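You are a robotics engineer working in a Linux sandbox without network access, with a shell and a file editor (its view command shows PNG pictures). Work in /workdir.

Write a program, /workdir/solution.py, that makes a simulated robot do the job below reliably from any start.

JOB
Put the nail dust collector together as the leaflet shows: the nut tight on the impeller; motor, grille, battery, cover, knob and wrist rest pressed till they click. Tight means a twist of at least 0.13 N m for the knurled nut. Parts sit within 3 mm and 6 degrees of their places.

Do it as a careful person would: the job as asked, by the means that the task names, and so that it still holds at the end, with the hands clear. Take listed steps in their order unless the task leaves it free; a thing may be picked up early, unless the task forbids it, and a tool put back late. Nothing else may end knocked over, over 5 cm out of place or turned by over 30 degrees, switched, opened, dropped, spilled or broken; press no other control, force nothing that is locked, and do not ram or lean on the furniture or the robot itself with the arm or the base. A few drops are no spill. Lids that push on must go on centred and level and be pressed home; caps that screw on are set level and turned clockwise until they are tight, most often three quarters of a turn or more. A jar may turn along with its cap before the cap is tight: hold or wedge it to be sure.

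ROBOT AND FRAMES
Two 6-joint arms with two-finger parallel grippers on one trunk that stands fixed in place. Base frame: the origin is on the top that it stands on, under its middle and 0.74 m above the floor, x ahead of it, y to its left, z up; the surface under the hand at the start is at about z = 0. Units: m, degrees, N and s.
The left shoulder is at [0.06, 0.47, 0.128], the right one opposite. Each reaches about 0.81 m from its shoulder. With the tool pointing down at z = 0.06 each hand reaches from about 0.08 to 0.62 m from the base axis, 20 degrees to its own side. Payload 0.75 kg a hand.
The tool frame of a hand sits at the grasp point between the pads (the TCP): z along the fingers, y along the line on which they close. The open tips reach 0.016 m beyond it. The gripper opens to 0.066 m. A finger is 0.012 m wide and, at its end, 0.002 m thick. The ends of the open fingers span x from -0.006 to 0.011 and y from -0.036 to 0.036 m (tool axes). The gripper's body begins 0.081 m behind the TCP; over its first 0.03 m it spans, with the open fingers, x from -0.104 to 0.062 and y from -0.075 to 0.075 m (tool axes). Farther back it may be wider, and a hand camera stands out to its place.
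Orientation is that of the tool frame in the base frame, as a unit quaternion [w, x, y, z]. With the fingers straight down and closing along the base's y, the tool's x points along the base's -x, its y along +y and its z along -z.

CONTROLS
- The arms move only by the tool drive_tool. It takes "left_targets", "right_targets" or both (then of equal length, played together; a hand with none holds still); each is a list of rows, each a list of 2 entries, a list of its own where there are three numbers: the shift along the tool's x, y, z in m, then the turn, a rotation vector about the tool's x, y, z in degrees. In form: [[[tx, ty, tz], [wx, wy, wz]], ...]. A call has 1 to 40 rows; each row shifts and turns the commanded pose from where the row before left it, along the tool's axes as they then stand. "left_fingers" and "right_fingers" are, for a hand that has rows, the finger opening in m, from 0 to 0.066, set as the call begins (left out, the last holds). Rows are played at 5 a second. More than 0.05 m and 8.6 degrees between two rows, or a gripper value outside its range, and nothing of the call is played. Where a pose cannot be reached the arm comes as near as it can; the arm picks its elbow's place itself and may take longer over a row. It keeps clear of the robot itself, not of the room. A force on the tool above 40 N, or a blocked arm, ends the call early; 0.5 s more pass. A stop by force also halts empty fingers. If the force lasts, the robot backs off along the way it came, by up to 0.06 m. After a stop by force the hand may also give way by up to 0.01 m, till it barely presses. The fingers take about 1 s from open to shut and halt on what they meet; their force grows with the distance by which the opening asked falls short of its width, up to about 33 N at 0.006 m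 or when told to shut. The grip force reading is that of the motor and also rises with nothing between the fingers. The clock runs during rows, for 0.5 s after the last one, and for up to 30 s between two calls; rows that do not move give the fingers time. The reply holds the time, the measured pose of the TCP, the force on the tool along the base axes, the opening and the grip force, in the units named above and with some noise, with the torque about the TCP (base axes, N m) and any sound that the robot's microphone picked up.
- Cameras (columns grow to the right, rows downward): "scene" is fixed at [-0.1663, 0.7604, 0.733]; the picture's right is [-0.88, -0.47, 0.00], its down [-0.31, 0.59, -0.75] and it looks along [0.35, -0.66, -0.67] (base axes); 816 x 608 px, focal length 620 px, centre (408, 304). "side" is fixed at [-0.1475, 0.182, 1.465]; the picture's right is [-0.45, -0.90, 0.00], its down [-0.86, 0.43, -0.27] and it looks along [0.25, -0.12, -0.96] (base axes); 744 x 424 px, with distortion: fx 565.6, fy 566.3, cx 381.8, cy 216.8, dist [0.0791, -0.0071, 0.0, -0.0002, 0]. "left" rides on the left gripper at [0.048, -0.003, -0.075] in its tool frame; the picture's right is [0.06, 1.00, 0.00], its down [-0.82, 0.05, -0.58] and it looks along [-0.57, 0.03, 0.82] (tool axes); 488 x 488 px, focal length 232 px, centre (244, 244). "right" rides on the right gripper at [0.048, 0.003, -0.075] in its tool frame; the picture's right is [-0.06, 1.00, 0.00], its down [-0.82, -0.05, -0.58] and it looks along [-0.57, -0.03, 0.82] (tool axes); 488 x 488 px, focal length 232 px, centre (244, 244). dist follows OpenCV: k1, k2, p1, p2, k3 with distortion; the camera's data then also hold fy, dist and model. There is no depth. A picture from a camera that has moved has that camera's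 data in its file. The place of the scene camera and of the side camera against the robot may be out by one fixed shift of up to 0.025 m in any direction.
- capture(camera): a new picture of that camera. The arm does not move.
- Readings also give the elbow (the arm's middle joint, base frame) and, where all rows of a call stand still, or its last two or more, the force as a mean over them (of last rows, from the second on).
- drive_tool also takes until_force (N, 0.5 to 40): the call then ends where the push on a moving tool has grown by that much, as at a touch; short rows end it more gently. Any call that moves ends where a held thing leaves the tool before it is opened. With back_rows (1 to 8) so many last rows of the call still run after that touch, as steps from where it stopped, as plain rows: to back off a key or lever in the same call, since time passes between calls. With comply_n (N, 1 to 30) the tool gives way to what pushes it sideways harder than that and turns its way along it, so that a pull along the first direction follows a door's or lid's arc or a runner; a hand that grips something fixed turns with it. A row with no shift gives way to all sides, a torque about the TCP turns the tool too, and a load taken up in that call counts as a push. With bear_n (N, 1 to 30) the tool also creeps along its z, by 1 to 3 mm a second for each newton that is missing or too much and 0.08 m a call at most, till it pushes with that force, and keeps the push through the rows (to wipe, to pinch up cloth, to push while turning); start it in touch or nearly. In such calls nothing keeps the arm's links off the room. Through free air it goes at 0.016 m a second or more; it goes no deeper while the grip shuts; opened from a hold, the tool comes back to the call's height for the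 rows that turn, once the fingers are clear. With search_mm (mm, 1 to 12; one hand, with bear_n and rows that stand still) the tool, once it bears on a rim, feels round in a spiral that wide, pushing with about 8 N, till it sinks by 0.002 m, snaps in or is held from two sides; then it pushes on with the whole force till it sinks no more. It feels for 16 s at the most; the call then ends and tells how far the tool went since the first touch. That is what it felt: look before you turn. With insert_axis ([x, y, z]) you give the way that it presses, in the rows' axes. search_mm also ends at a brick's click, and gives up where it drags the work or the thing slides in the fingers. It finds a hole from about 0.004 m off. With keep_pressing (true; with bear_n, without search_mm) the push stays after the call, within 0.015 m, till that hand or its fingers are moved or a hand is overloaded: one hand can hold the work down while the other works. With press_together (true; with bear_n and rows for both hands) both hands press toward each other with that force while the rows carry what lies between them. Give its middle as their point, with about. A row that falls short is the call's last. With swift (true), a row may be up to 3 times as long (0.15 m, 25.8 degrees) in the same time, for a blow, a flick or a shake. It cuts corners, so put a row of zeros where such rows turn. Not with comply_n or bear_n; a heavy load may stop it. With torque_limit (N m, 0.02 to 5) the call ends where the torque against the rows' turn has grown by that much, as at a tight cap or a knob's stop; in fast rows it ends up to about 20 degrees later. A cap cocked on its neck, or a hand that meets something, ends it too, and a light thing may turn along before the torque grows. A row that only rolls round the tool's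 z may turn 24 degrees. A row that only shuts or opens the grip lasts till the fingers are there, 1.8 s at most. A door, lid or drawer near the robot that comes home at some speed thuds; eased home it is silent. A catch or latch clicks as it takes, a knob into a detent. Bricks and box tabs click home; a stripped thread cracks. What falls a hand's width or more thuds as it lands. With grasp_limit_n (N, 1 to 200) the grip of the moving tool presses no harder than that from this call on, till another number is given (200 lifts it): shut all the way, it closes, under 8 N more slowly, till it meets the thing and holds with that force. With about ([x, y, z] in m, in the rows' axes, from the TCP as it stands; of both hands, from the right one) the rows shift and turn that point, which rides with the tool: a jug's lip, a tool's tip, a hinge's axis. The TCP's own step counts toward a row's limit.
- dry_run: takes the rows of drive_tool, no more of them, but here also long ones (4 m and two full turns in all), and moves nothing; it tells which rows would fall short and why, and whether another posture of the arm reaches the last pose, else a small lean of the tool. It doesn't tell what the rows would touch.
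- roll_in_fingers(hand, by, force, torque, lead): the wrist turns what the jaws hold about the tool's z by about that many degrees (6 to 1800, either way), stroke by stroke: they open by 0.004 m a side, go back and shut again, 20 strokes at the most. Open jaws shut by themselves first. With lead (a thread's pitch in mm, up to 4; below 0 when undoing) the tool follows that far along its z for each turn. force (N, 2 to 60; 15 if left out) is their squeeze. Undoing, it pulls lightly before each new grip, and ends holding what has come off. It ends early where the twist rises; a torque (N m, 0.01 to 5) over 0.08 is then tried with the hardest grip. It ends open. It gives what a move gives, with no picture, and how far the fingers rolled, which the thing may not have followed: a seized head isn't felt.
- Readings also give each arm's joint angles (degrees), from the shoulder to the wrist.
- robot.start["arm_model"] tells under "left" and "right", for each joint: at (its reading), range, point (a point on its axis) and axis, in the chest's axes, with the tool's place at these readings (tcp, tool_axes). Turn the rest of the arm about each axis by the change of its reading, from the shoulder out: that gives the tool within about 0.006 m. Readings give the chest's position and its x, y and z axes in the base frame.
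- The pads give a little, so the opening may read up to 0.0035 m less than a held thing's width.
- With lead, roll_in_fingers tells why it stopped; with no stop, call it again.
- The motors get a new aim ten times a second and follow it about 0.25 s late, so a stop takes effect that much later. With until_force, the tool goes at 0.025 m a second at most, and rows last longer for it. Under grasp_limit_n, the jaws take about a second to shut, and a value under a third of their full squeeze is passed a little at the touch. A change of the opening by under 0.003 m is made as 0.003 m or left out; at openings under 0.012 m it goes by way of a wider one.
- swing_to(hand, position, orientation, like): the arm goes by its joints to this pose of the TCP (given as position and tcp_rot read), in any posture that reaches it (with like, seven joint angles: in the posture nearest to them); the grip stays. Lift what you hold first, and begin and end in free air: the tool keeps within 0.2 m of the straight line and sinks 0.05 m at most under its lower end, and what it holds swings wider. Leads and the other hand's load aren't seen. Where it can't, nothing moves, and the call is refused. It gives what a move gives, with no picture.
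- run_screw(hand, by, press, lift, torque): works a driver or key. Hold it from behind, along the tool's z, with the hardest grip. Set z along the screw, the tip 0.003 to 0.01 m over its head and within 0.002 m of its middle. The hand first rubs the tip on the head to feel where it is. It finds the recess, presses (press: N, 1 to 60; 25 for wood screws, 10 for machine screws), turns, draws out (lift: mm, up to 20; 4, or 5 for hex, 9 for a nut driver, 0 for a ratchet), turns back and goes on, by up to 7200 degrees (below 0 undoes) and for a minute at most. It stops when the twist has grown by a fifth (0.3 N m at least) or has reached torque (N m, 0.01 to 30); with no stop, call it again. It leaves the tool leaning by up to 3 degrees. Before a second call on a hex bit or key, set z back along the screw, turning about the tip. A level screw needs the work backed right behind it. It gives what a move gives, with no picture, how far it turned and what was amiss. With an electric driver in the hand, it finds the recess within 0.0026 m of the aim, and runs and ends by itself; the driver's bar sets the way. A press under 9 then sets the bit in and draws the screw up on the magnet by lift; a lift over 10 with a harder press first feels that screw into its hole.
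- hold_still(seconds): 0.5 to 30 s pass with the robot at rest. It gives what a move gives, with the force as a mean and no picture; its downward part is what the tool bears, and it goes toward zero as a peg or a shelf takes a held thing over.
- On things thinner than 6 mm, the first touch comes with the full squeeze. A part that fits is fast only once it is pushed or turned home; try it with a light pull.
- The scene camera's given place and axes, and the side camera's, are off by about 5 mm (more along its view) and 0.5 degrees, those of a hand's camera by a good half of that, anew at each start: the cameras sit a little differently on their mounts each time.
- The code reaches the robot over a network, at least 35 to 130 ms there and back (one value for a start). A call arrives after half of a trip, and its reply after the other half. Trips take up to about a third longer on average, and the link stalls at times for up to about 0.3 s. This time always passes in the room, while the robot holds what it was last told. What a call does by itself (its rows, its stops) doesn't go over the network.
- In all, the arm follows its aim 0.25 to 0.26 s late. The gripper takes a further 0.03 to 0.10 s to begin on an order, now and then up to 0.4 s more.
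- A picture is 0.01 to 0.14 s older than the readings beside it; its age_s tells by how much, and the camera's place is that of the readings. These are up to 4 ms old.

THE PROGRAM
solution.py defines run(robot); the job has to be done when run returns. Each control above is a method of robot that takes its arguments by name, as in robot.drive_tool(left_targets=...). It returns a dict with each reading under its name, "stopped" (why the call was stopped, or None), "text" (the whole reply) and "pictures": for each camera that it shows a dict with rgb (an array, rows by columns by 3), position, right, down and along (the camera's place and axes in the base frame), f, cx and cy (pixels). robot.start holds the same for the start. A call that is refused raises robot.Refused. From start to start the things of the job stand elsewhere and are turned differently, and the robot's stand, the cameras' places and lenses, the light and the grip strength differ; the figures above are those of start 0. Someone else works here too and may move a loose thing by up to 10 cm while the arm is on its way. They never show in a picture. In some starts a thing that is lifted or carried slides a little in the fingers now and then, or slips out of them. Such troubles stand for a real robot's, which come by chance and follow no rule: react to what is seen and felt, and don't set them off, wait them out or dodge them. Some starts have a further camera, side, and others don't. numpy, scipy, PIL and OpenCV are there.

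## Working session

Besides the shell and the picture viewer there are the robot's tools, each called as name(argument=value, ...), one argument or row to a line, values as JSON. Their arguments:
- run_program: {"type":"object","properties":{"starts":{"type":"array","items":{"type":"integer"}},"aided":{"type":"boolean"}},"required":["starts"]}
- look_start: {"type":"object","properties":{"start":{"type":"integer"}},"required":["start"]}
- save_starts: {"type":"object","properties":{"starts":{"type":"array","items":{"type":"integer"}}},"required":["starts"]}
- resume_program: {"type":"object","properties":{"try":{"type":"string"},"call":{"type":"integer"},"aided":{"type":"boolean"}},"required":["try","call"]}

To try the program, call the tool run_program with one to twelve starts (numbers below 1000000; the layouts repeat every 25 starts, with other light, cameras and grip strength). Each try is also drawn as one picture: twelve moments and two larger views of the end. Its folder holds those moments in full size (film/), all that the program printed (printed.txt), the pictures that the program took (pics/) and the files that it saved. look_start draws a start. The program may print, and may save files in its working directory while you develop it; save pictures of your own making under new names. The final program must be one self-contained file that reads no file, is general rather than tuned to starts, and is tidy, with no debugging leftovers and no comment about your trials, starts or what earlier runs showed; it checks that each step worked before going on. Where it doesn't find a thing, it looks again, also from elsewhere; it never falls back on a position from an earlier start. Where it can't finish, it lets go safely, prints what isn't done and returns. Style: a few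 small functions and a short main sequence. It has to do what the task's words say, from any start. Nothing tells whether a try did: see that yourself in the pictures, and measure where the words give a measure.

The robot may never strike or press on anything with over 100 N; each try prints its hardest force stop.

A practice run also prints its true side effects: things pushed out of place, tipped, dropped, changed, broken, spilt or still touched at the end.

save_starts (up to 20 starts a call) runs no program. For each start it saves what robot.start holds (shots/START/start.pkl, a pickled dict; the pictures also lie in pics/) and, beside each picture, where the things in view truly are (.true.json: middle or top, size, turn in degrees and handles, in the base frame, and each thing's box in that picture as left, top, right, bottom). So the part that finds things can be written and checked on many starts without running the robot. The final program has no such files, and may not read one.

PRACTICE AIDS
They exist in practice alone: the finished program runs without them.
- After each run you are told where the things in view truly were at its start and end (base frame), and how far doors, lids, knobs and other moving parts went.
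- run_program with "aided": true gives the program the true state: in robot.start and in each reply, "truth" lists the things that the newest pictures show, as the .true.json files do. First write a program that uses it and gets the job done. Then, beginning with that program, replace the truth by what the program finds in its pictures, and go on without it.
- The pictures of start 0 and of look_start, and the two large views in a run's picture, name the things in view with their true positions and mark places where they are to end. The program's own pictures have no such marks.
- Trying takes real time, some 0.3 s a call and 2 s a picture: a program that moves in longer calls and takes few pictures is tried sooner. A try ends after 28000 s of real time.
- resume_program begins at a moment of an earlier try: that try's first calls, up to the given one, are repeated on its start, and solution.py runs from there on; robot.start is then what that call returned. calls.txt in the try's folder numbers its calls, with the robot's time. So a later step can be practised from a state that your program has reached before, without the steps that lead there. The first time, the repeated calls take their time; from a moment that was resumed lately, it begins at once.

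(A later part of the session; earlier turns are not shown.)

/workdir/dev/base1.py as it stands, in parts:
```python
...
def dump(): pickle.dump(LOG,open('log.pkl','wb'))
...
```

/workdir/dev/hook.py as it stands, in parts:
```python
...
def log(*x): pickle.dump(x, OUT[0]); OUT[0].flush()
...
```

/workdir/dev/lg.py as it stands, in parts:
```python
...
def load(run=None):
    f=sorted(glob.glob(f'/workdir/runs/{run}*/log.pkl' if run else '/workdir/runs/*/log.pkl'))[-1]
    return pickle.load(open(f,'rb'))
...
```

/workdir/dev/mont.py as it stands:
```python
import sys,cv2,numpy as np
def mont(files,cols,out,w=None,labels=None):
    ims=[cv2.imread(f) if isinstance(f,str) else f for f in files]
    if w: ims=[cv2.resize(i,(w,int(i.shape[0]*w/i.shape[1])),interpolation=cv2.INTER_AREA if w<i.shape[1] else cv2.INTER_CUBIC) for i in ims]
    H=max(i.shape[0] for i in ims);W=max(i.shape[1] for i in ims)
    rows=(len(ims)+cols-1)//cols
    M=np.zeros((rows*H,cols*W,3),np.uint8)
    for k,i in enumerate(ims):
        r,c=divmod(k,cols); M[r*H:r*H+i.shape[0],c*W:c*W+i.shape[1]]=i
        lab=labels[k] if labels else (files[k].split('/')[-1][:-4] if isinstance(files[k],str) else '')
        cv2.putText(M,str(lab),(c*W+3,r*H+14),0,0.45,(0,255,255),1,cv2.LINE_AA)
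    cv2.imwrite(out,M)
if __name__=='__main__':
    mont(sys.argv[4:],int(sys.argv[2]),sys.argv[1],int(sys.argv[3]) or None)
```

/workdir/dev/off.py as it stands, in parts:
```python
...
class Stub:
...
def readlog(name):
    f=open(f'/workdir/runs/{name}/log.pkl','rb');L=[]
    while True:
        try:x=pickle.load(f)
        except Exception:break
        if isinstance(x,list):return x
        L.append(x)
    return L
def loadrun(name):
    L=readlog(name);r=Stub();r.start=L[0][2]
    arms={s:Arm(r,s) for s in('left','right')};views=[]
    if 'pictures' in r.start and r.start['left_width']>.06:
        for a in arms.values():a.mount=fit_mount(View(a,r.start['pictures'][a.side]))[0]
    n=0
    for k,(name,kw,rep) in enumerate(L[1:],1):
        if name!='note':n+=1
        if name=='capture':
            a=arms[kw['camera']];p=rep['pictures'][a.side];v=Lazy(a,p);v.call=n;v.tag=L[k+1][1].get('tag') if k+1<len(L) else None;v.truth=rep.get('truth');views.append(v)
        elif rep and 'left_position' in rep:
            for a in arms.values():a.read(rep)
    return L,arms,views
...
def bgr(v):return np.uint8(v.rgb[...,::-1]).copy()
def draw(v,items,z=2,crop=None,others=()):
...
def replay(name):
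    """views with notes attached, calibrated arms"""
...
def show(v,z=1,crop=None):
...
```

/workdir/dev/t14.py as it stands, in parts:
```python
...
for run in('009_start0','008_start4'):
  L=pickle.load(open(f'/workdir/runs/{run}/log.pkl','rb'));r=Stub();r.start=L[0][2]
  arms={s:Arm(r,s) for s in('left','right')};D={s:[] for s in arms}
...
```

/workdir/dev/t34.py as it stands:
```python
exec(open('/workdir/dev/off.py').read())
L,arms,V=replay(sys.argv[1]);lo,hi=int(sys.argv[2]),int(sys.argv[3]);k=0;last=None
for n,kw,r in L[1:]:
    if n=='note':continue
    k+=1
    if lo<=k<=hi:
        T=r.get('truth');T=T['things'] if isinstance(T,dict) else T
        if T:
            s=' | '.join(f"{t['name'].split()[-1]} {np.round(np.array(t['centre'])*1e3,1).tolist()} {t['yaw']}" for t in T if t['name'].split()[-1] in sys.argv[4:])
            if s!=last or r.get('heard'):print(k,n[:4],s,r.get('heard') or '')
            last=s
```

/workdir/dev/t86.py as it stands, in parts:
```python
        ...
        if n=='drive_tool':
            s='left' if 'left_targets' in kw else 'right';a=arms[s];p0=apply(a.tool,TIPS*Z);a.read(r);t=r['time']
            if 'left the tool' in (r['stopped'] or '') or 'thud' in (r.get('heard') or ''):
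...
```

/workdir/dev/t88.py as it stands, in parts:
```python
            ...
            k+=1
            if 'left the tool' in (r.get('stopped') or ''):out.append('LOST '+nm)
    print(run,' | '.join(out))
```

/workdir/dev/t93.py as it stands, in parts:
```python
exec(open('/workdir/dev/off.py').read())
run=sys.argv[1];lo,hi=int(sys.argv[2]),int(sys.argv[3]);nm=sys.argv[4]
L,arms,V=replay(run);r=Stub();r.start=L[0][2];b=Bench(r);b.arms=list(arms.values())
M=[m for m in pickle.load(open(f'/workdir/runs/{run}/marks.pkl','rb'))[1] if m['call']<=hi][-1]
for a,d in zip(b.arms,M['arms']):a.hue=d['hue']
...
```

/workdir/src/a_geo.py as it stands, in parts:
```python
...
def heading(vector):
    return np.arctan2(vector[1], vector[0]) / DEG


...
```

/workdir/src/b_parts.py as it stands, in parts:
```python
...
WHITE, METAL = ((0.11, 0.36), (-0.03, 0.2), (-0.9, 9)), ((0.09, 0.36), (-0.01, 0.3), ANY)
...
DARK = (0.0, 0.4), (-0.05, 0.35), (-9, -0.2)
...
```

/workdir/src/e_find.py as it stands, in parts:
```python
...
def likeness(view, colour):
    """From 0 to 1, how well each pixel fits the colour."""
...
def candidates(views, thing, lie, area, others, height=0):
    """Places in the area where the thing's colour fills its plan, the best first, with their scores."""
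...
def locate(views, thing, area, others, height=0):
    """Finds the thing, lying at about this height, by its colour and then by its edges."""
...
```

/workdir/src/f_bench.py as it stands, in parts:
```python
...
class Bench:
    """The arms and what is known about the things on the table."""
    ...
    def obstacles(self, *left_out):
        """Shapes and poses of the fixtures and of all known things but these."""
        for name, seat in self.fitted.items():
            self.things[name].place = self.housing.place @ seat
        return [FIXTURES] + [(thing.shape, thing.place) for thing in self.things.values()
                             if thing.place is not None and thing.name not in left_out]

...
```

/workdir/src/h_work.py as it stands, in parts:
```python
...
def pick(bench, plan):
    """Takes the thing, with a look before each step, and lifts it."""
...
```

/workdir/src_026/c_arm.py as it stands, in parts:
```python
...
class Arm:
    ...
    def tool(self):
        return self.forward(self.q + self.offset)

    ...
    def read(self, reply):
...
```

View /workdir/dev/m.png

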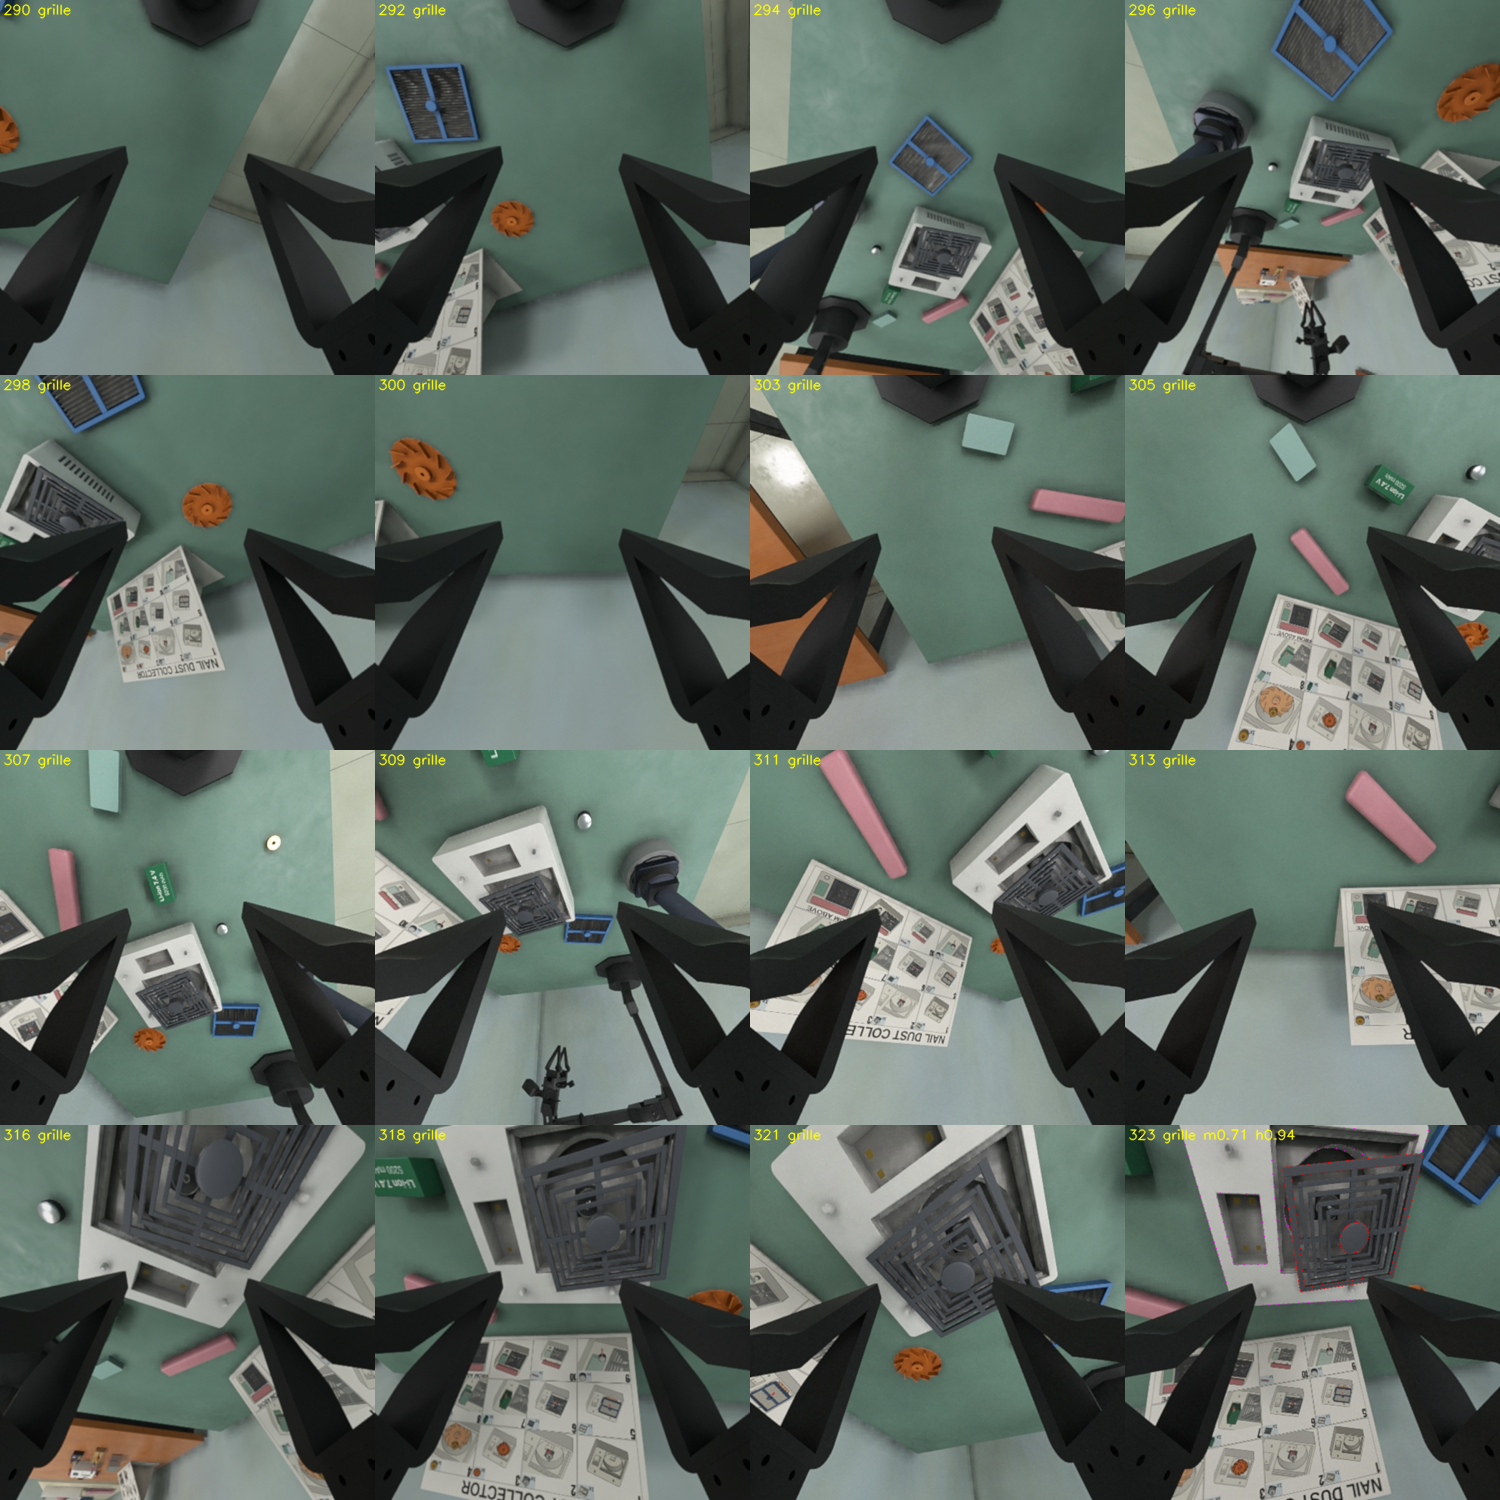

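```bash
cd /workdir; cat > dev/t94.py <<'E'
exec(open('/workdir/dev/off.py').read())
import os
for run in sorted(os.listdir('/workdir/runs')):
    if run[:3]<sys.argv[1] or not os.path.exists(f'/workdir/runs/{run}/log.pkl'):continue
    if 'slipped' not in open(f'/workdir/runs/{run}/printed.txt').read():continue
    L=readlog(run);k=0;pick=None;t0=0;t=0
    for i,(nm,kw,r) in enumerate(L[1:],1):
        if nm=='note':
            if kw['tag']=='pick':pick=(k,kw['name'],t)
            continue
        k+=1;t=r.get('time',t)
        if r.get('stopped') and 'left the tool' in r['stopped']:
            s='left' if 'left_targets' in kw else 'right'
            after=None
            for nm2,kw2,r2 in L[i+2:i+14]:
                if nm2!='note' and r2.get('truth'):
                    T=r2['truth'];T=T['things'] if isinstance(T,dict) else T
                    for x in T:
                        if x['name'].split()[-1].replace('pack','battery')==pick[1]:after=np.round(np.array(x['centre'])*1e3)
            print(run,pick[1],'calls after pick',k-pick[0],'s %.0f'%(t-pick[2]),np.round(np.array(r[s+'_position'])*1e3),'->',after,flush=True)
E
python dev/t94.py 010
```

```text
014_start0 battery calls after pick 3 s 4 [ 273. -236.  115.] -> [ 269. -240.   21.]
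022_start11 grille calls after pick 5 s 10 [342. 255. 192.] -> [339. 280.   9.]
023_start1 grille calls after pick 3 s 6 [355. 365. 128.] -> [352. 373.   9.]
024_start10 motor calls after pick 3 s 5 [  61. -151.   84.] -> [  68. -165.   12.]
024_start10 rest calls after pick 5 s 9 [ 383. -104.  134.] -> [ 509. -152.   13.]
026_start24 grille calls after pick 5 s 8 [369. 260. 149.] -> [365. 302.   9.]
027_start26 rest calls after pick 3 s 5 [ 361. -354.   78.] -> [ 365. -360.   13.]
027_start26 rest calls after pick 5 s 9 [ 378. -166.  139.] -> [ 414. -224.   19.]
028_start31 motor calls after pick 18 s 36 [289.  33.  45.] -> [290.  30.  27.]
029_start43 motor calls after pick 3 s 6 [404. -53.  96.] -> [406. -65.  12.]
029_start43 motor calls after pick 3 s 4 [296. 125.  82.] -> [296. 132.  20.]
029_start43 grille calls after pick 3 s 5 [345. 362.  77.] -> [340. 360.   9.]
029_start43 grille calls after pick 3 s 5 [  10. -223.  123.] -> [  16. -222.   14.]
029_start43 grille calls after pick 3 s 5 [  10. -223.  123.] -> [  15. -225.   14.]
029_start43 rest calls after pick 3 s 5 [ 455. -103.   82.] -> [460. -97.  13.]
```

```bash
cd /workdir; python - <<'E'
exec(open('/workdir/dev/off.py').read())
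ims=[];labs=[]
for run,lo,hi in (('029_start43',522,560),('029_start47',352,372),('029_start49',530,541)):
    L,arms,V=replay(run)
    V=[v for v in V if lo<=v.call<=hi]
    for v in V[::max(1,len(V)//5)][:6]:
        im,lab=show(v,2);ims.append(im);labs.append(run[-2:]+' '+lab)
mont(ims,5,'/workdir/dev/m.png',300,labs)
E
python dev/t34.py 029_start43 440 560 rest | tail -22; python dev/t34.py 029_start47 320 380 rest
```

```text
450 driv rest [455.0, -96.0, 13.0] -95.0 
486 driv rest [456.0, -96.0, 13.0] -95.0 
488 driv rest [460.0, -97.0, 13.0] -90.0 
526 driv rest [460.0, -97.0, 13.0] -91.0 
528 driv rest [459.0, -99.0, 107.0] -91.0 
529 capt rest [459.0, -99.0, 108.0] -91.0 
530 driv rest [370.0, -269.0, 122.0] -120.0 
532 driv rest [371.0, -269.0, 32.0] -119.0 
533 driv rest [371.0, -270.0, 13.0] -119.0 
543 driv rest [371.0, -270.0, 13.0] -120.0 
545 driv rest [369.0, -272.0, 111.0] -120.0 
547 driv rest [332.0, -50.0, 121.0] -90.0 
549 driv rest [332.0, -48.0, 105.0] -90.0 
551 driv rest [331.0, -47.0, 100.0] -90.0 
552 driv rest [331.0, -50.0, 99.0] -90.0 
553 driv rest [332.0, -48.0, 98.0] -90.0 
554 driv rest [331.0, -49.0, 98.0] -90.0 
555 driv rest [331.0, -48.0, 98.0] -90.0 
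556 driv rest [330.0, -48.0, 99.0] -90.0 
557 driv rest [331.0, -47.0, 100.0] -90.0 
559 driv rest [330.0, -47.0, 100.0] -90.0 
560 driv rest [330.0, -49.0, 99.0] -90.0 
320 capt rest [367.0, -299.0, 13.0] 105.0 
321 driv rest [366.0, -299.0, 13.0] 105.0 
323 driv rest [365.0, -300.0, 113.0] 105.0 
325 driv rest [408.0, -78.0, 126.0] 94.0 
326 driv rest [477.0, -71.0, 13.0] 69.0 
361 driv rest [476.0, -70.0, 13.0] 69.0 
363 driv rest [476.0, -71.0, 110.0] 69.0 
364 capt rest [476.0, -71.0, 111.0] 69.0 
365 driv rest [381.0, 3.0, 119.0] 89.0 
367 driv rest [382.0, 2.0, 106.0] 90.0 
369 driv rest [383.0, 1.0, 105.0] 90.0 
370 driv rest [381.0, 1.0, 101.0] 90.0 
372 driv rest [381.0, 1.0, 99.0] 90.0 
373 driv rest [381.0, 2.0, 98.0] 90.0 
375 driv rest [381.0, 1.0, 94.0] 90.0 
377 driv rest [380.0, 1.0, 97.0] 90.0 
379 driv rest [381.0, 1.0, 98.0] 90.0 
380 driv rest [380.0, 2.0, 98.0] 90.0 
```

View /workdir/dev/m.png

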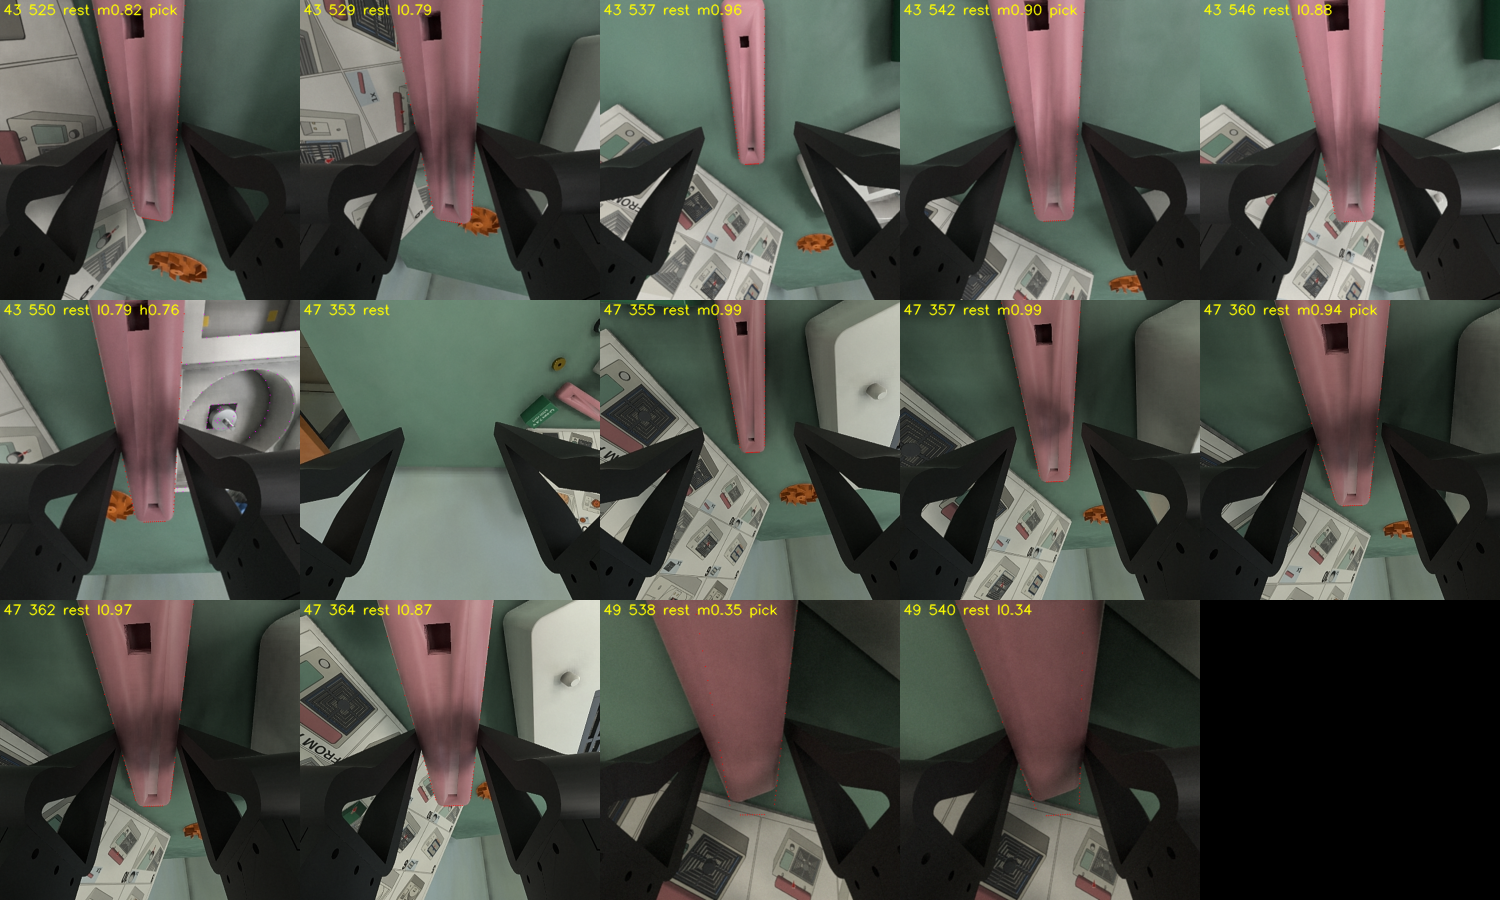

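```bash
cd /workdir; cat > dev/ctx.py <<'E'
exec(open('/workdir/dev/off.py').read())
def context(run,lo,hi):
    L,arms,V=replay(run);r=Stub();r.start=L[0][2];b=Bench(r);b.arms=list(arms.values())
    M=[m for m in pickle.load(open(f'/workdir/runs/{run}/marks.pkl','rb'))[1] if m['call']<=hi][-1]
    for a,d in zip(b.arms,M['arms']):a.hue=d['hue']
    for k,p in M['places'].items():b.things[k].place=p
    b.fitted=M['fitted'];k=0;T={}
    for n,kw,rep in L[1:]:
        if n=='note':continue
        k+=1
        if k>hi:break
        t=rep.get('truth');t=t['things'] if isinstance(t,dict) else t
        for x in t or ():T[x['name'].split()[-1].replace('pack','battery')]=(np.array(x['centre'])*1e3,x['yaw'])
    return b,[v for v in V if lo<=v.call<=hi],T
E
python - <<'E'
exec(open('/workdir/dev/ctx.py').read())
b,V,T=context('029_start32',50,50);v=V[0];t=b.things['motor'];print(T['motor'])
ims=[bgr(v)]
for col in (METAL,DARK):
    s=replace(t,colour=col);ims.append(np.uint8(np.dstack([likeness(v,col)*255]*3)))
    for lie in t.lies:
        print([(f[:2,3].round(),round(heading(f[:,0])),round(float(sc),2)) for f,sc in itertools.islice(candidates([v],s,lie,(t.place[:2,3],(140,140)),b.obstacles('motor')),6)])
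    f=locate([v],s,(t.place[:2,3],(140,140)),b.obstacles('motor'));print(f.place[:3,3].round(),f.place[:3,2].round(2),f.match,f.sure)
    ims.append(draw(v,[(t.shape,f.place)],2,60))
mont(ims,3,'/workdir/dev/m.png',488)
E
```

```text
(array([438., -90.,  12.]), 85.0)
[(array([424., -88.]), -30, 0.45), (array([416., -80.]), -70, 0.41), (array([418., -86.]), 50, 0.4), (array([416., -84.]), 170, 0.36), (array([ 406., -190.]), 0, 0.35), (array([422., -82.]), 10, 0.32)]
[(array([406., -64.]), 40, 0.37), (array([406., -68.]), 0, 0.34), (array([ 436., -238.]), 0, 0.14), (array([ 440., -240.]), 40, 0.13)]
[418. -85.  21.] [ 0.81 -0.33 -0.49] 0.38322345507181893 0.06558583233543089
[(array([ 406., -100.]), -10, 0.3), (array([ 406., -128.]), 10, 0.29), (array([ 406., -104.]), -80, 0.27), (array([ 406., -150.]), 0, 0.26), (array([410., -60.]), -20, 0.24), (array([ 402., -206.]), -170, 0.24)]
[]
[392. -92.  24.] [ 0.87 -0.1  -0.49] 0.22958116326181288 0.01594695670238442
```

View /workdir/dev/m.png

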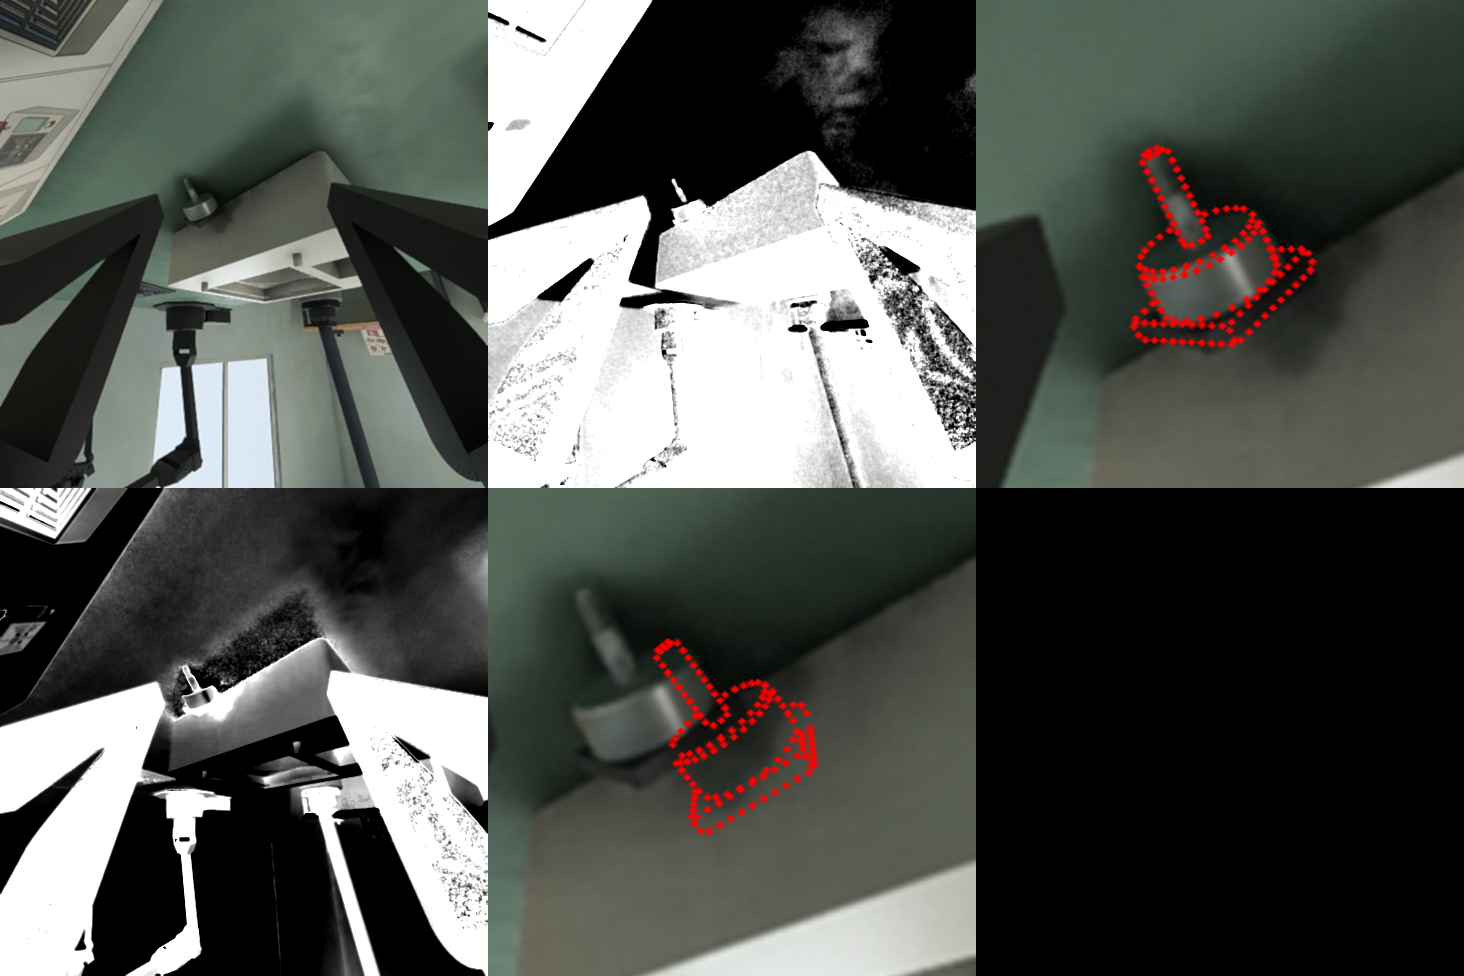

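```bash
cd /workdir; cat dev/t93.py; for n in 46 49 42; do cat runs/029_start$n/marks.txt | head -8 | tr '\n' ' '; echo; python dev/t34.py 029_start$n 76 200 motor housing | head -8; done; python - <<'E'
exec(open('/workdir/dev/off.py').read())
ims=[];labs=[]
for run,lo,hi in (('029_start46',105,125),('029_start49',84,88),('029_start49',110,122),('029_start42',80,104),('029_start45',109,114),('029_start48',89,94)):
    L,arms,V=replay(run)
    V=[v for v in V if lo<=v.call<=hi]
    for v in V[-6:]:
        im,lab=show(v,2);ims.append(im);labs.append(run[-2:]+' '+lab)
mont(ims,5,'/workdir/dev/m.png',300,labs)
E
```

```text
exec(open('/workdir/dev/off.py').read())
run=sys.argv[1];lo,hi=int(sys.argv[2]),int(sys.argv[3]);nm=sys.argv[4]
L,arms,V=replay(run);r=Stub();r.start=L[0][2];b=Bench(r);b.arms=list(arms.values())
M=[m for m in pickle.load(open(f'/workdir/runs/{run}/marks.pkl','rb'))[1] if m['call']<=hi][-1]
for a,d in zip(b.arms,M['arms']):a.hue=d['hue']
for k,p in M['places'].items():b.things[k].place=p
b.fitted=M['fitted'];vs=[v for v in V if lo<=v.call<=hi];t=b.things[nm];H=b.housing.place
print([v.call for v in vs])
s=replace(t,colour=DARK if t.colour is METAL else t.colour);t0=time.time()
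for h in range(11,85,9):
    f=locate(vs,s,(H[:2,3],(160,160)),b.obstacles(nm),h)
    s.place=f.place
    print(h,f'{f.match:.2f}/{f.sure:.2f}',f.place is not None and ((inv(H)@f.place)[:3,3].round(1),float(f.place[2,2].round(2)),[int(measure(b,s,v,3,3)) for v in vs],(inv(H)@s.place)[:3,3].round(1)),round(time.time()-t0))
48 motor 65 motor 80 motor 118 motor 161 motor 196 motor 199 grille 217 grille 
76 driv motor [290.0, -153.0, 120.0] 0.0 | housing [260.0, 50.0, 41.0] -90.0 
78 driv motor [270.0, 20.0, 133.0] 1.0 | housing [260.0, 50.0, 41.0] -90.0 
79 driv motor [264.0, 89.0, 27.0] 7.0 | housing [260.0, 50.0, 41.0] -90.0 
81 driv motor [264.0, 89.0, 27.0] 7.0 
84 driv motor [264.0, 89.0, 27.0] 7.0 | housing [260.0, 50.0, 41.0] -90.0 
94 driv motor [264.0, 89.0, 27.0] 7.0 
97 driv motor [264.0, 89.0, 27.0] 7.0 | housing [260.0, 50.0, 41.0] -90.0 
105 driv motor [264.0, 89.0, 27.0] 7.0 
48 motor 67 motor 78 over motor 89 motor 133 motor 150 motor 169 motor 190 motor 
76 driv motor [161.0, -152.0, 122.0] 120.0 | housing [310.0, 0.0, 41.0] -90.0 
78 driv motor [289.0, 30.0, 124.0] 90.0 | housing [310.0, 0.0, 41.0] -90.0 
80 driv motor [291.0, 32.0, 46.0] 90.0 | housing [310.0, 0.0, 41.0] -90.0 
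81 driv motor [292.0, 32.0, 43.0] 90.0 | housing [310.0, 0.0, 41.0] -90.0 
83 driv motor [279.0, 37.0, 51.0] 89.0 | housing [310.0, 0.0, 41.0] -90.0 
84 driv motor [276.0, 39.0, 32.0] 90.0 | housing [310.0, 0.0, 41.0] -90.0 
86 driv motor [276.0, 39.0, 32.0] 90.0 
87 driv motor [276.0, 39.0, 32.0] 90.0 | housing [310.0, 0.0, 41.0] -90.0 
48 motor 65 motor 77 over motor 84 motor 97 motor 109 motor 110 motor 166 motor 
76 capt motor [237.0, -278.0, 123.0] -30.0 | housing [310.0, -100.0, 41.0] -90.0 
77 driv motor [289.0, -70.0, 121.0] 0.0 | housing [310.0, -100.0, 41.0] -90.0 
79 driv motor [290.0, -68.0, 108.0] 0.0 | housing [310.0, -100.0, 41.0] -90.0 
80 driv motor [289.0, -79.0, 32.0] -30.0 | housing [310.0, -100.0, 41.0] -90.0 
105 driv motor [289.0, -79.0, 32.0] -31.0 | housing [310.0, -100.0, 41.0] -90.0 
109 driv motor [289.0, -80.0, 32.0] -32.0 | housing [310.0, -100.0, 41.0] -90.0 
125 driv motor [289.0, -80.0, 32.0] -32.0 
127 driv motor [289.0, -80.0, 32.0] -32.0 | housing [310.0, -100.0, 41.0] -90.0 
```

View /workdir/dev/m.png

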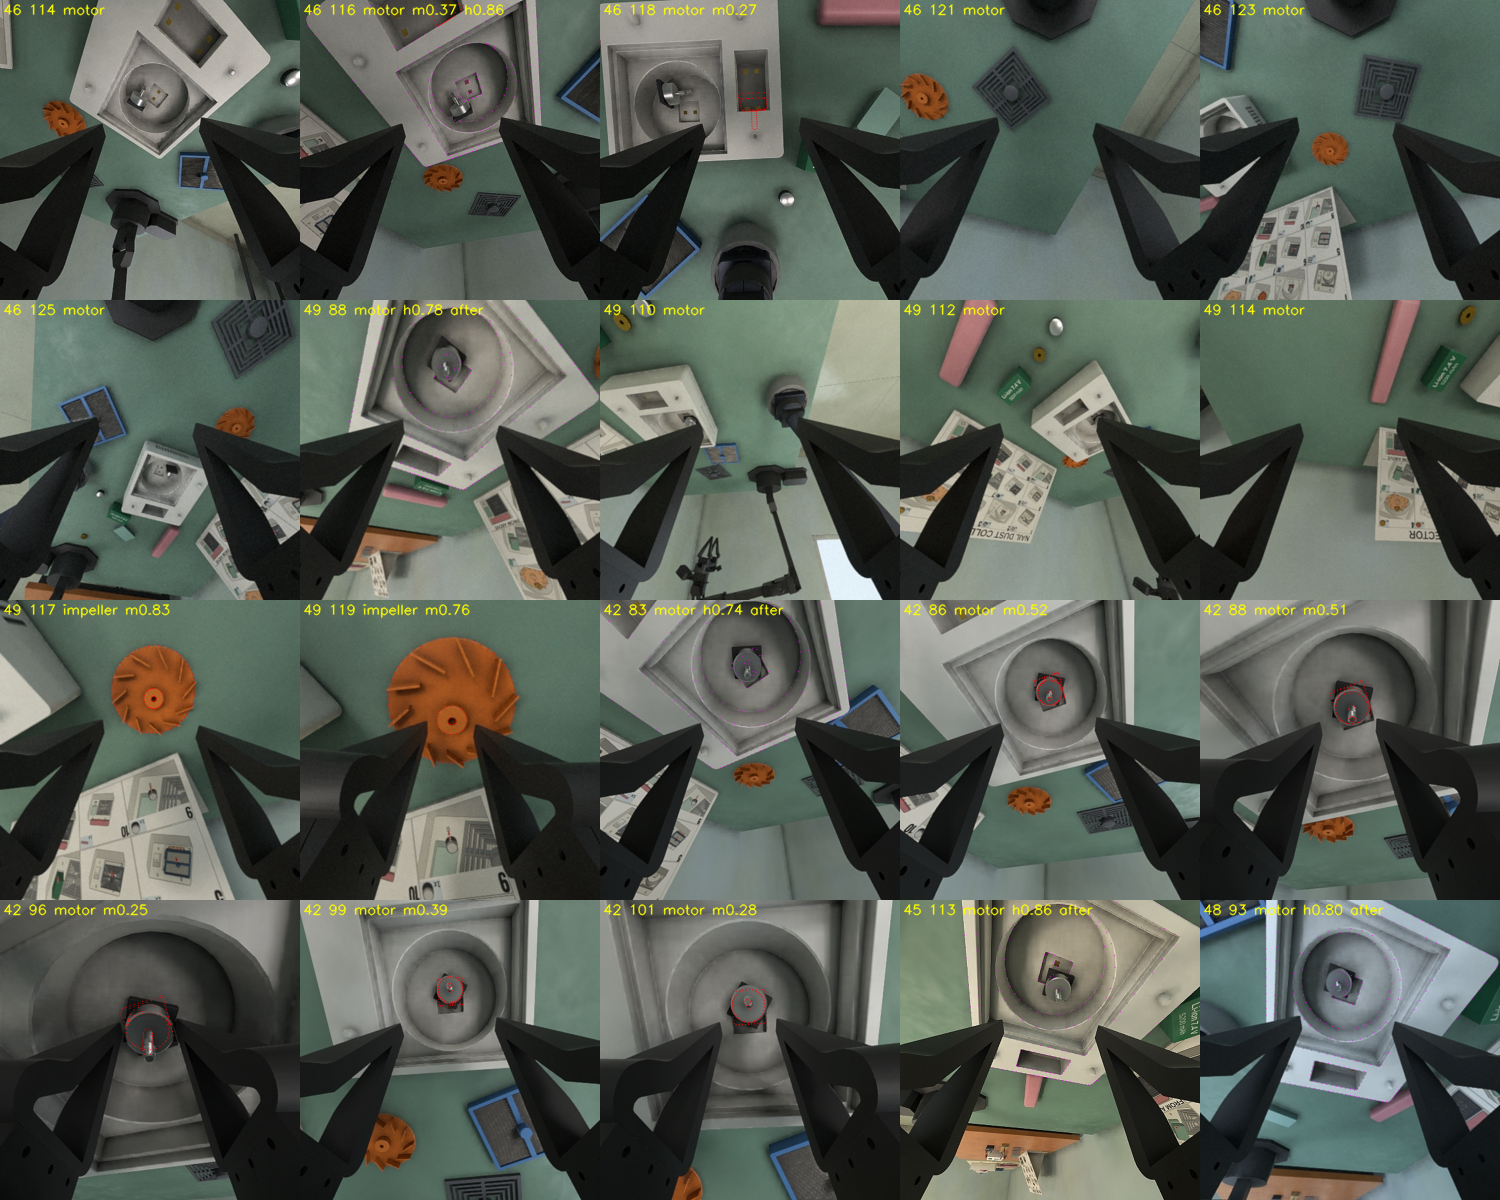

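```bash
cd /workdir; cat > dev/t95.py <<'E'
exec(open('/workdir/dev/off.py').read())
import os
out=[]
for run in sorted(os.listdir('/workdir/runs')):
    if run[:3]<'022' or not os.path.exists(f'/workdir/runs/{run}/log.pkl'):continue
    if 'SEARCH' not in open(f'/workdir/runs/{run}/printed.txt').read():continue
    L,arms,V=replay(run);M=pickle.load(open(f'/workdir/runs/{run}/marks.pkl','rb'))[1]
    TT={};T={};k=0
    for n,kw,rep in L[1:]:
        if n=='note':continue
        k+=1;t=rep.get('truth');t=t['things'] if isinstance(t,dict) else t
        for x in t or ():T[x['name'].split()[-1].replace('pack','battery')]=(np.array(x['centre'])*1e3,x['yaw'])
        TT[k]=dict(T)
    i=12
    high=lambda v:v.tool[2,3]>262 and not v.notes.keys()&{'load','pick'}
    while i<len(V)-11:
        g=V[i:i+12]
        if V[i].call>48 and all(high(v) for v in g) and [v.arm.side[0] for v in g]==list('llllllrrrrrr'):
            near=[]
            for v in V[i+12:i+16]:
                if v.opening>60 and not v.notes.keys()&{'load','pick','after'}:
                    near.append(v)
                    if v.notes:break
            if not(near and 'housing' in near[-1].notes and len(near)>1):near=[]
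            m=[m for m in M if m['call']<=g[0].call][-1];name=m['tag'].split()[-1];last=(near or g)[-1].call
            out.append(dict(run=run,scan=[v.call for v in g],near=[v.call for v in near],name=name,truth=TT[last],mark=m))
            print(run,name,g[0].call,g[-1].call,[v.call for v in near],TT[last][name],TT[last]['housing'][0][:2],flush=True)
            i+=12+len(near)
        else:i+=1
pickle.dump(out,open('/workdir/dev/searches.pkl','wb'))
E
python dev/t95.py
```

```text
022_start11 grille 334 357 [] (array([339., 280.,   9.]), -77.0) [211.   2.]
023_start1 grille 329 352 [] (array([352., 373.,   9.]), -15.0) [260. -49.]
024_start10 motor 64 87 [] (array([  68., -165.,   12.]), -75.0) [ 310. -100.]
024_start10 rest 522 545 [] (array([ 509., -152.,   13.]), -91.0) [ 308. -101.]
026_start24 grille 367 390 [] (array([365., 302.,   9.]), -81.0) [309.   0.]
026_start6 grille 339 362 [365, 367, 370, 372] (array([285., 397.,   9.]), 85.0) [309.  -1.]
027_start26 motor 67 90 [] (array([ 162., -200.,   12.]), -18.0) [260. -50.]
027_start26 impeller 146 169 [] (array([340., 108.,   6.]), 167.0) [260. -50.]
027_start26 filter 216 239 [242, 244, 247, 249] (array([244.,  25.,  83.]), 72.0) [260. -50.]
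027_start26 cover 401 424 [427, 429, 432, 434] (array([ 311., -307.,    8.]), 116.0) [260. -50.]
027_start26 cover 437 460 [463, 465, 468, 470] (array([ 311., -307.,    8.]), 116.0) [260. -50.]
027_start26 cover 473 496 [499, 501, 504, 506] (array([ 311., -307.,    8.]), 116.0) [260. -50.]
027_start26 rest 552 575 [] (array([ 448., -315.,   13.]), 56.0) [260. -50.]
027_start26 rest 597 620 [] (array([ 365., -360.,   13.]), 57.0) [260. -50.]
027_start26 rest 638 661 [] (array([ 414., -224.,   19.]), 69.0) [260. -50.]
027_start27 motor 64 87 [] (array([ 395., -102.,   20.]), 102.0) [260.   0.]
027_start27 nut 185 208 [] (array([ 293., -409.,    5.]), -1.0) [260.   0.]
027_start27 grille 416 439 [] (array([361., 177.,   9.]), -177.0) [258.  -2.]
027_start27 cover 531 554 [] (array([ 235., -214.,    8.]), -172.0) [258.  -2.]
027_start27 knob 614 637 [] (array([ 237., -318.,    8.]), -30.0) [258.  -2.]
027_start28 impeller 109 132 [] (array([332., 294.,   6.]), -2.0) [310. 100.]
027_start28 nut 180 203 [] (array([478.,  97.,   5.]), 140.0) [310. 100.]
027_start28 battery 426 449 [] (array([ 95., -30.,  21.]), -10.0) [310. 102.]
027_start28 cover 490 513 [] (array([ 320., -196.,    8.]), -52.0) [310. 102.]
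027_start28 knob 578 601 [604, 606, 609, 611] (array([220.,  19.,  78.]), 33.0) [310. 102.]
027_start29 motor 67 90 [] (array([ 209., -276.,   20.]), -180.0) [160.  50.]
027_start29 nut 172 195 [] (array([ 91., -93.,   5.]), -165.0) [160.  50.]
027_start29 grille 676 699 [] (array([280., 320.,   9.]), 17.0) [160.  50.]
027_start29 knob 806 829 [] (array([  35., -189.,    8.]), 69.0) [160.  50.]
027_start29 knob 925 948 [951, 953, 956, 958] (array([  35., -208.,    8.]), 105.0) [160.  50.]
027_start29 knob 1058 1081 [1084, 1086, 1089, 1091] (array([  34., -192.,    8.]), 108.0) [160.  51.]
027_start34 motor 69 92 [] (array([ 340., -224.,   12.]), -150.0) [310.   0.]
027_start34 motor 137 160 [163, 165, 168, 170] (array([ 291., -261.,   20.]), -91.0) [313.  36.]
027_start34 filter 261 284 [287, 289, 292, 294] (array([258.,  74.,  83.]), -106.0) [313.  36.]
027_start34 filter 297 320 [323, 325, 328, 330] (array([258.,  74.,  83.]), -106.0) [313.  36.]
027_start34 filter 333 356 [] (array([258.,  74.,  83.]), -106.0) [313.  36.]
027_start34 grille 364 387 [390, 392, 395, 397] (array([285., 500.,   9.]), -148.0) [313.  36.]
027_start34 grille 400 423 [426, 428, 431, 433] (array([285., 500.,   9.]), -148.0) [313.  36.]
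027_start34 grille 436 459 [] (array([285., 500.,   9.]), -148.0) [313.  36.]
027_start34 battery 467 490 [493, 495] (array([ 221., -329.,   21.]), 48.0) [313.  36.]
027_start34 battery 498 521 [524, 526, 529, 531] (array([ 221., -329.,   21.]), 48.0) [313.  36.]
027_start34 battery 534 557 [560, 562, 565, 567] (array([ 221., -329.,   21.]), 48.0) [313.  36.]
027_start34 cover 572 595 [598, 600, 603, 605] (array([ 350., -172.,    8.]), -107.0) [313.  36.]
027_start34 cover 608 631 [634, 636, 639, 641] (array([ 350., -172.,    8.]), -107.0) [313.  36.]
027_start34 cover 644 667 [670, 672, 675, 677] (array([ 350., -172.,    8.]), -107.0) [313.  36.]
027_start34 knob 682 705 [708, 710, 713, 715] (array([  15., -139.,    8.]), -116.0) [313.  36.]
027_start34 knob 718 741 [744, 746, 749, 751] (array([  15., -139.,    8.]), -116.0) [313.  36.]
027_start34 knob 754 777 [780, 782, 785, 787] (array([  15., -139.,    8.]), -116.0) [313.  36.]
027_start34 rest 792 815 [818, 820, 823, 825] (array([ 391., -320.,   13.]), -99.0) [313.  36.]
027_start34 rest 828 851 [854, 856, 859, 861] (array([ 391., -320.,   13.]), -99.0) [313.  36.]
027_start34 rest 864 887 [890, 892, 895, 897] (array([ 391., -320.,   13.]), -99.0) [313.  36.]
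027_start35 motor 65 88 [] (array([ 111., -212.,   12.]), 49.0) [ 310. -100.]
027_start35 filter 203 226 [] (array([167.,  64.,  13.]), 55.0) [ 310. -100.]
027_start35 battery 326 349 [] (array([ 358., -400.,   21.]), -58.0) [ 310. -100.]
027_start35 knob 444 467 [470, 472, 475, 477] (array([ 234., -155.,   78.]), 85.0) [ 310. -100.]
027_start35 knob 482 505 [508, 510, 513, 515] (array([ 234., -155.,   78.]), 85.0) [ 310. -100.]
027_start35 knob 518 541 [544, 546, 549, 551] (array([ 234., -155.,   78.]), 85.0) [ 310. -100.]
027_start35 rest 572 595 [] (array([ 444., -345.,   13.]), -81.0) [ 310. -100.]
027_start38 motor 65 88 [] (array([ 249., -401.,   15.]), -33.0) [210.   0.]
027_start38 impeller 113 136 [] (array([294., 172.,   6.]), -88.0) [210.   0.]
027_start38 filter 183 206 [209, 211, 214, 216] (array([190.,  42.,  73.]), 90.0) [210.   0.]
027_start38 grille 282 305 [] (array([341., 211.,   9.]), 92.0) [210.   0.]
027_start38 battery 350 373 [] (array([ 221., -337.,   21.]), -151.0) [210.   0.]
027_start44 motor 64 87 [] (array([ 305., -340.,   12.]), -65.0) [ 310. -100.]
027_start44 impeller 153 176 [179, 181, 184, 186] (array([295., -55.,  53.]), -97.0) [311. -94.]
027_start44 grille 280 303 [] (array([430., 159.,   9.]), -80.0) [311. -94.]
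027_start44 cover 448 471 [] (array([ 302., -259.,   11.]), -93.0) [310. -92.]
027_start44 knob 503 526 [] (array([ 303., -257.,    8.]), 12.0) [310. -92.]
027_start44 knob 543 566 [569, 571, 574, 576] (array([ 247., -141.,   78.]), 104.0) [310. -92.]
027_start44 knob 579 602 [] (array([ 247., -141.,   78.]), 104.0) [310. -92.]
028_start31 motor 93 116 [] (array([290.,  30.,  27.]), 180.0) [310.   0.]
028_start33 grille 399 422 [425, 427, 430, 432] (array([429., 430.,   9.]), 20.0) [258.  -1.]
029_start32 motor 53 76 [79, 81, 84, 86] (array([432., -91.,  15.]), 83.0) [ 310. -100.]
029_start32 motor 91 114 [117, 119, 122, 124] (array([432., -91.,  15.]), 83.0) [ 310. -100.]
029_start32 motor 127 150 [153, 155, 158, 160] (array([432., -91.,  15.]), 83.0) [ 310. -100.]
029_start32 grille 183 206 [] (array([344., 224.,   9.]), 52.0) [ 310. -100.]
029_start32 grille 224 247 [] (array([355., 126.,  16.]), 38.0) [ 310. -100.]
029_start32 rest 362 385 [] (array([ 520., -130.,   20.]), 87.0) [ 310. -100.]
029_start32 rest 388 411 [] (array([ 520., -130.,   20.]), 87.0) [ 310. -100.]
029_start32 rest 461 484 [487, 489, 492, 494] (array([368., -95.,  90.]), -90.0) [ 310. -100.]
029_start42 motor 113 136 [139, 141, 144, 146] (array([289., -80.,  32.]), -32.0) [ 310. -100.]
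029_start42 motor 170 193 [196, 198, 201, 203] (array([289., -80.,  32.]), -32.0) [ 310. -100.]
029_start42 rest 415 438 [441, 443, 446, 448] (array([295., -96.,  92.]), -93.0) [ 310. -100.]
029_start43 motor 75 98 [] (array([406., -65.,  12.]), 167.0) [260. -50.]
029_start43 motor 136 159 [] (array([296., 132.,  20.]), -57.0) [260. -50.]
029_start43 motor 176 199 [] (array([293., 108.,  20.]), -60.0) [260. -50.]
029_start43 grille 250 273 [] (array([340., 360.,   9.]), -113.0) [260. -50.]
029_start43 grille 290 313 [316, 318, 321, 323] (array([259.,  -4.,  79.]), -173.0) [260. -50.]
029_start43 grille 356 379 [] (array([  16., -222.,   14.]), -151.0) [260. -50.]
029_start43 rest 454 477 [] (array([455., -96.,  13.]), -95.0) [260. -50.]
029_start43 rest 493 516 [] (array([460., -97.,  13.]), -90.0) [260. -50.]
029_start43 rest 615 638 [641, 643, 646, 648] (array([ 371., -271.,   13.]), -120.0) [260. -50.]
029_start45 grille 178 201 [] (array([349., 310.,   9.]), 60.0) [260. -50.]
029_start45 grille 218 241 [244, 246, 249, 251] (array([256.,   2.,  79.]), 5.0) [260. -50.]
029_start45 rest 327 350 [] (array([ 406., -107.,   25.]), -68.0) [260. -50.]
029_start46 motor 83 106 [109, 111, 114, 116] (array([264.,  89.,  27.]), 7.0) [260.  50.]
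029_start46 motor 121 144 [147, 149, 152, 154] (array([264.,  89.,  27.]), 7.0) [260.  50.]
029_start46 motor 163 186 [189, 191, 194, 196] (array([264.,  89.,  27.]), 7.0) [260.  50.]
029_start46 grille 219 242 [] (array([326., 391.,   9.]), -136.0) [260.  50.]
029_start46 rest 364 387 [390, 392, 395, 397] (array([308.,  58.,  86.]), -87.0) [260.  50.]
029_start46 rest 432 455 [458, 460, 463, 465] (array([295.,  92.,  86.]), 74.0) [260.  50.]
029_start47 motor 80 103 [] (array([ 141., -116.,   20.]), 82.0) [310.   0.]
029_start47 grille 148 171 [] (array([337., 174.,   9.]), -90.0) [310.   0.]
029_start47 grille 188 211 [214, 216, 219, 221] (array([292.,  38.,  79.]), -90.0) [310.   0.]
029_start47 rest 291 314 [] (array([ 367., -299.,   13.]), 105.0) [310.   0.]
029_start47 rest 330 353 [] (array([477., -71.,  13.]), 69.0) [310.   0.]
029_start47 rest 446 469 [472, 474, 477, 479] (array([477., -70.,  13.]), 69.0) [310.   0.]
029_start48 grille 169 192 [] (array([313., 369.,  17.]), -133.0) [210. 100.]
029_start48 rest 341 364 [367, 369, 372, 374] (array([261.,  98.,  83.]), -90.0) [210. 100.]
029_start49 motor 91 114 [] (array([276.,  39.,  32.]), 90.0) [310.   0.]
029_start49 grille 281 304 [307, 309, 312, 314] (array([276.,  19.,  79.]), -90.0) [310.   0.]
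029_start49 grille 334 357 [360, 362, 365, 367] (array([276.,  19.,  79.]), -90.0) [310.   0.]
029_start49 rest 501 524 [] (array([ 435., -115.,   36.]), 32.0) [310.   0.]
029_start49 rest 571 594 [] (array([ 420., -238.,   13.]), 43.0) [310.   0.]
```

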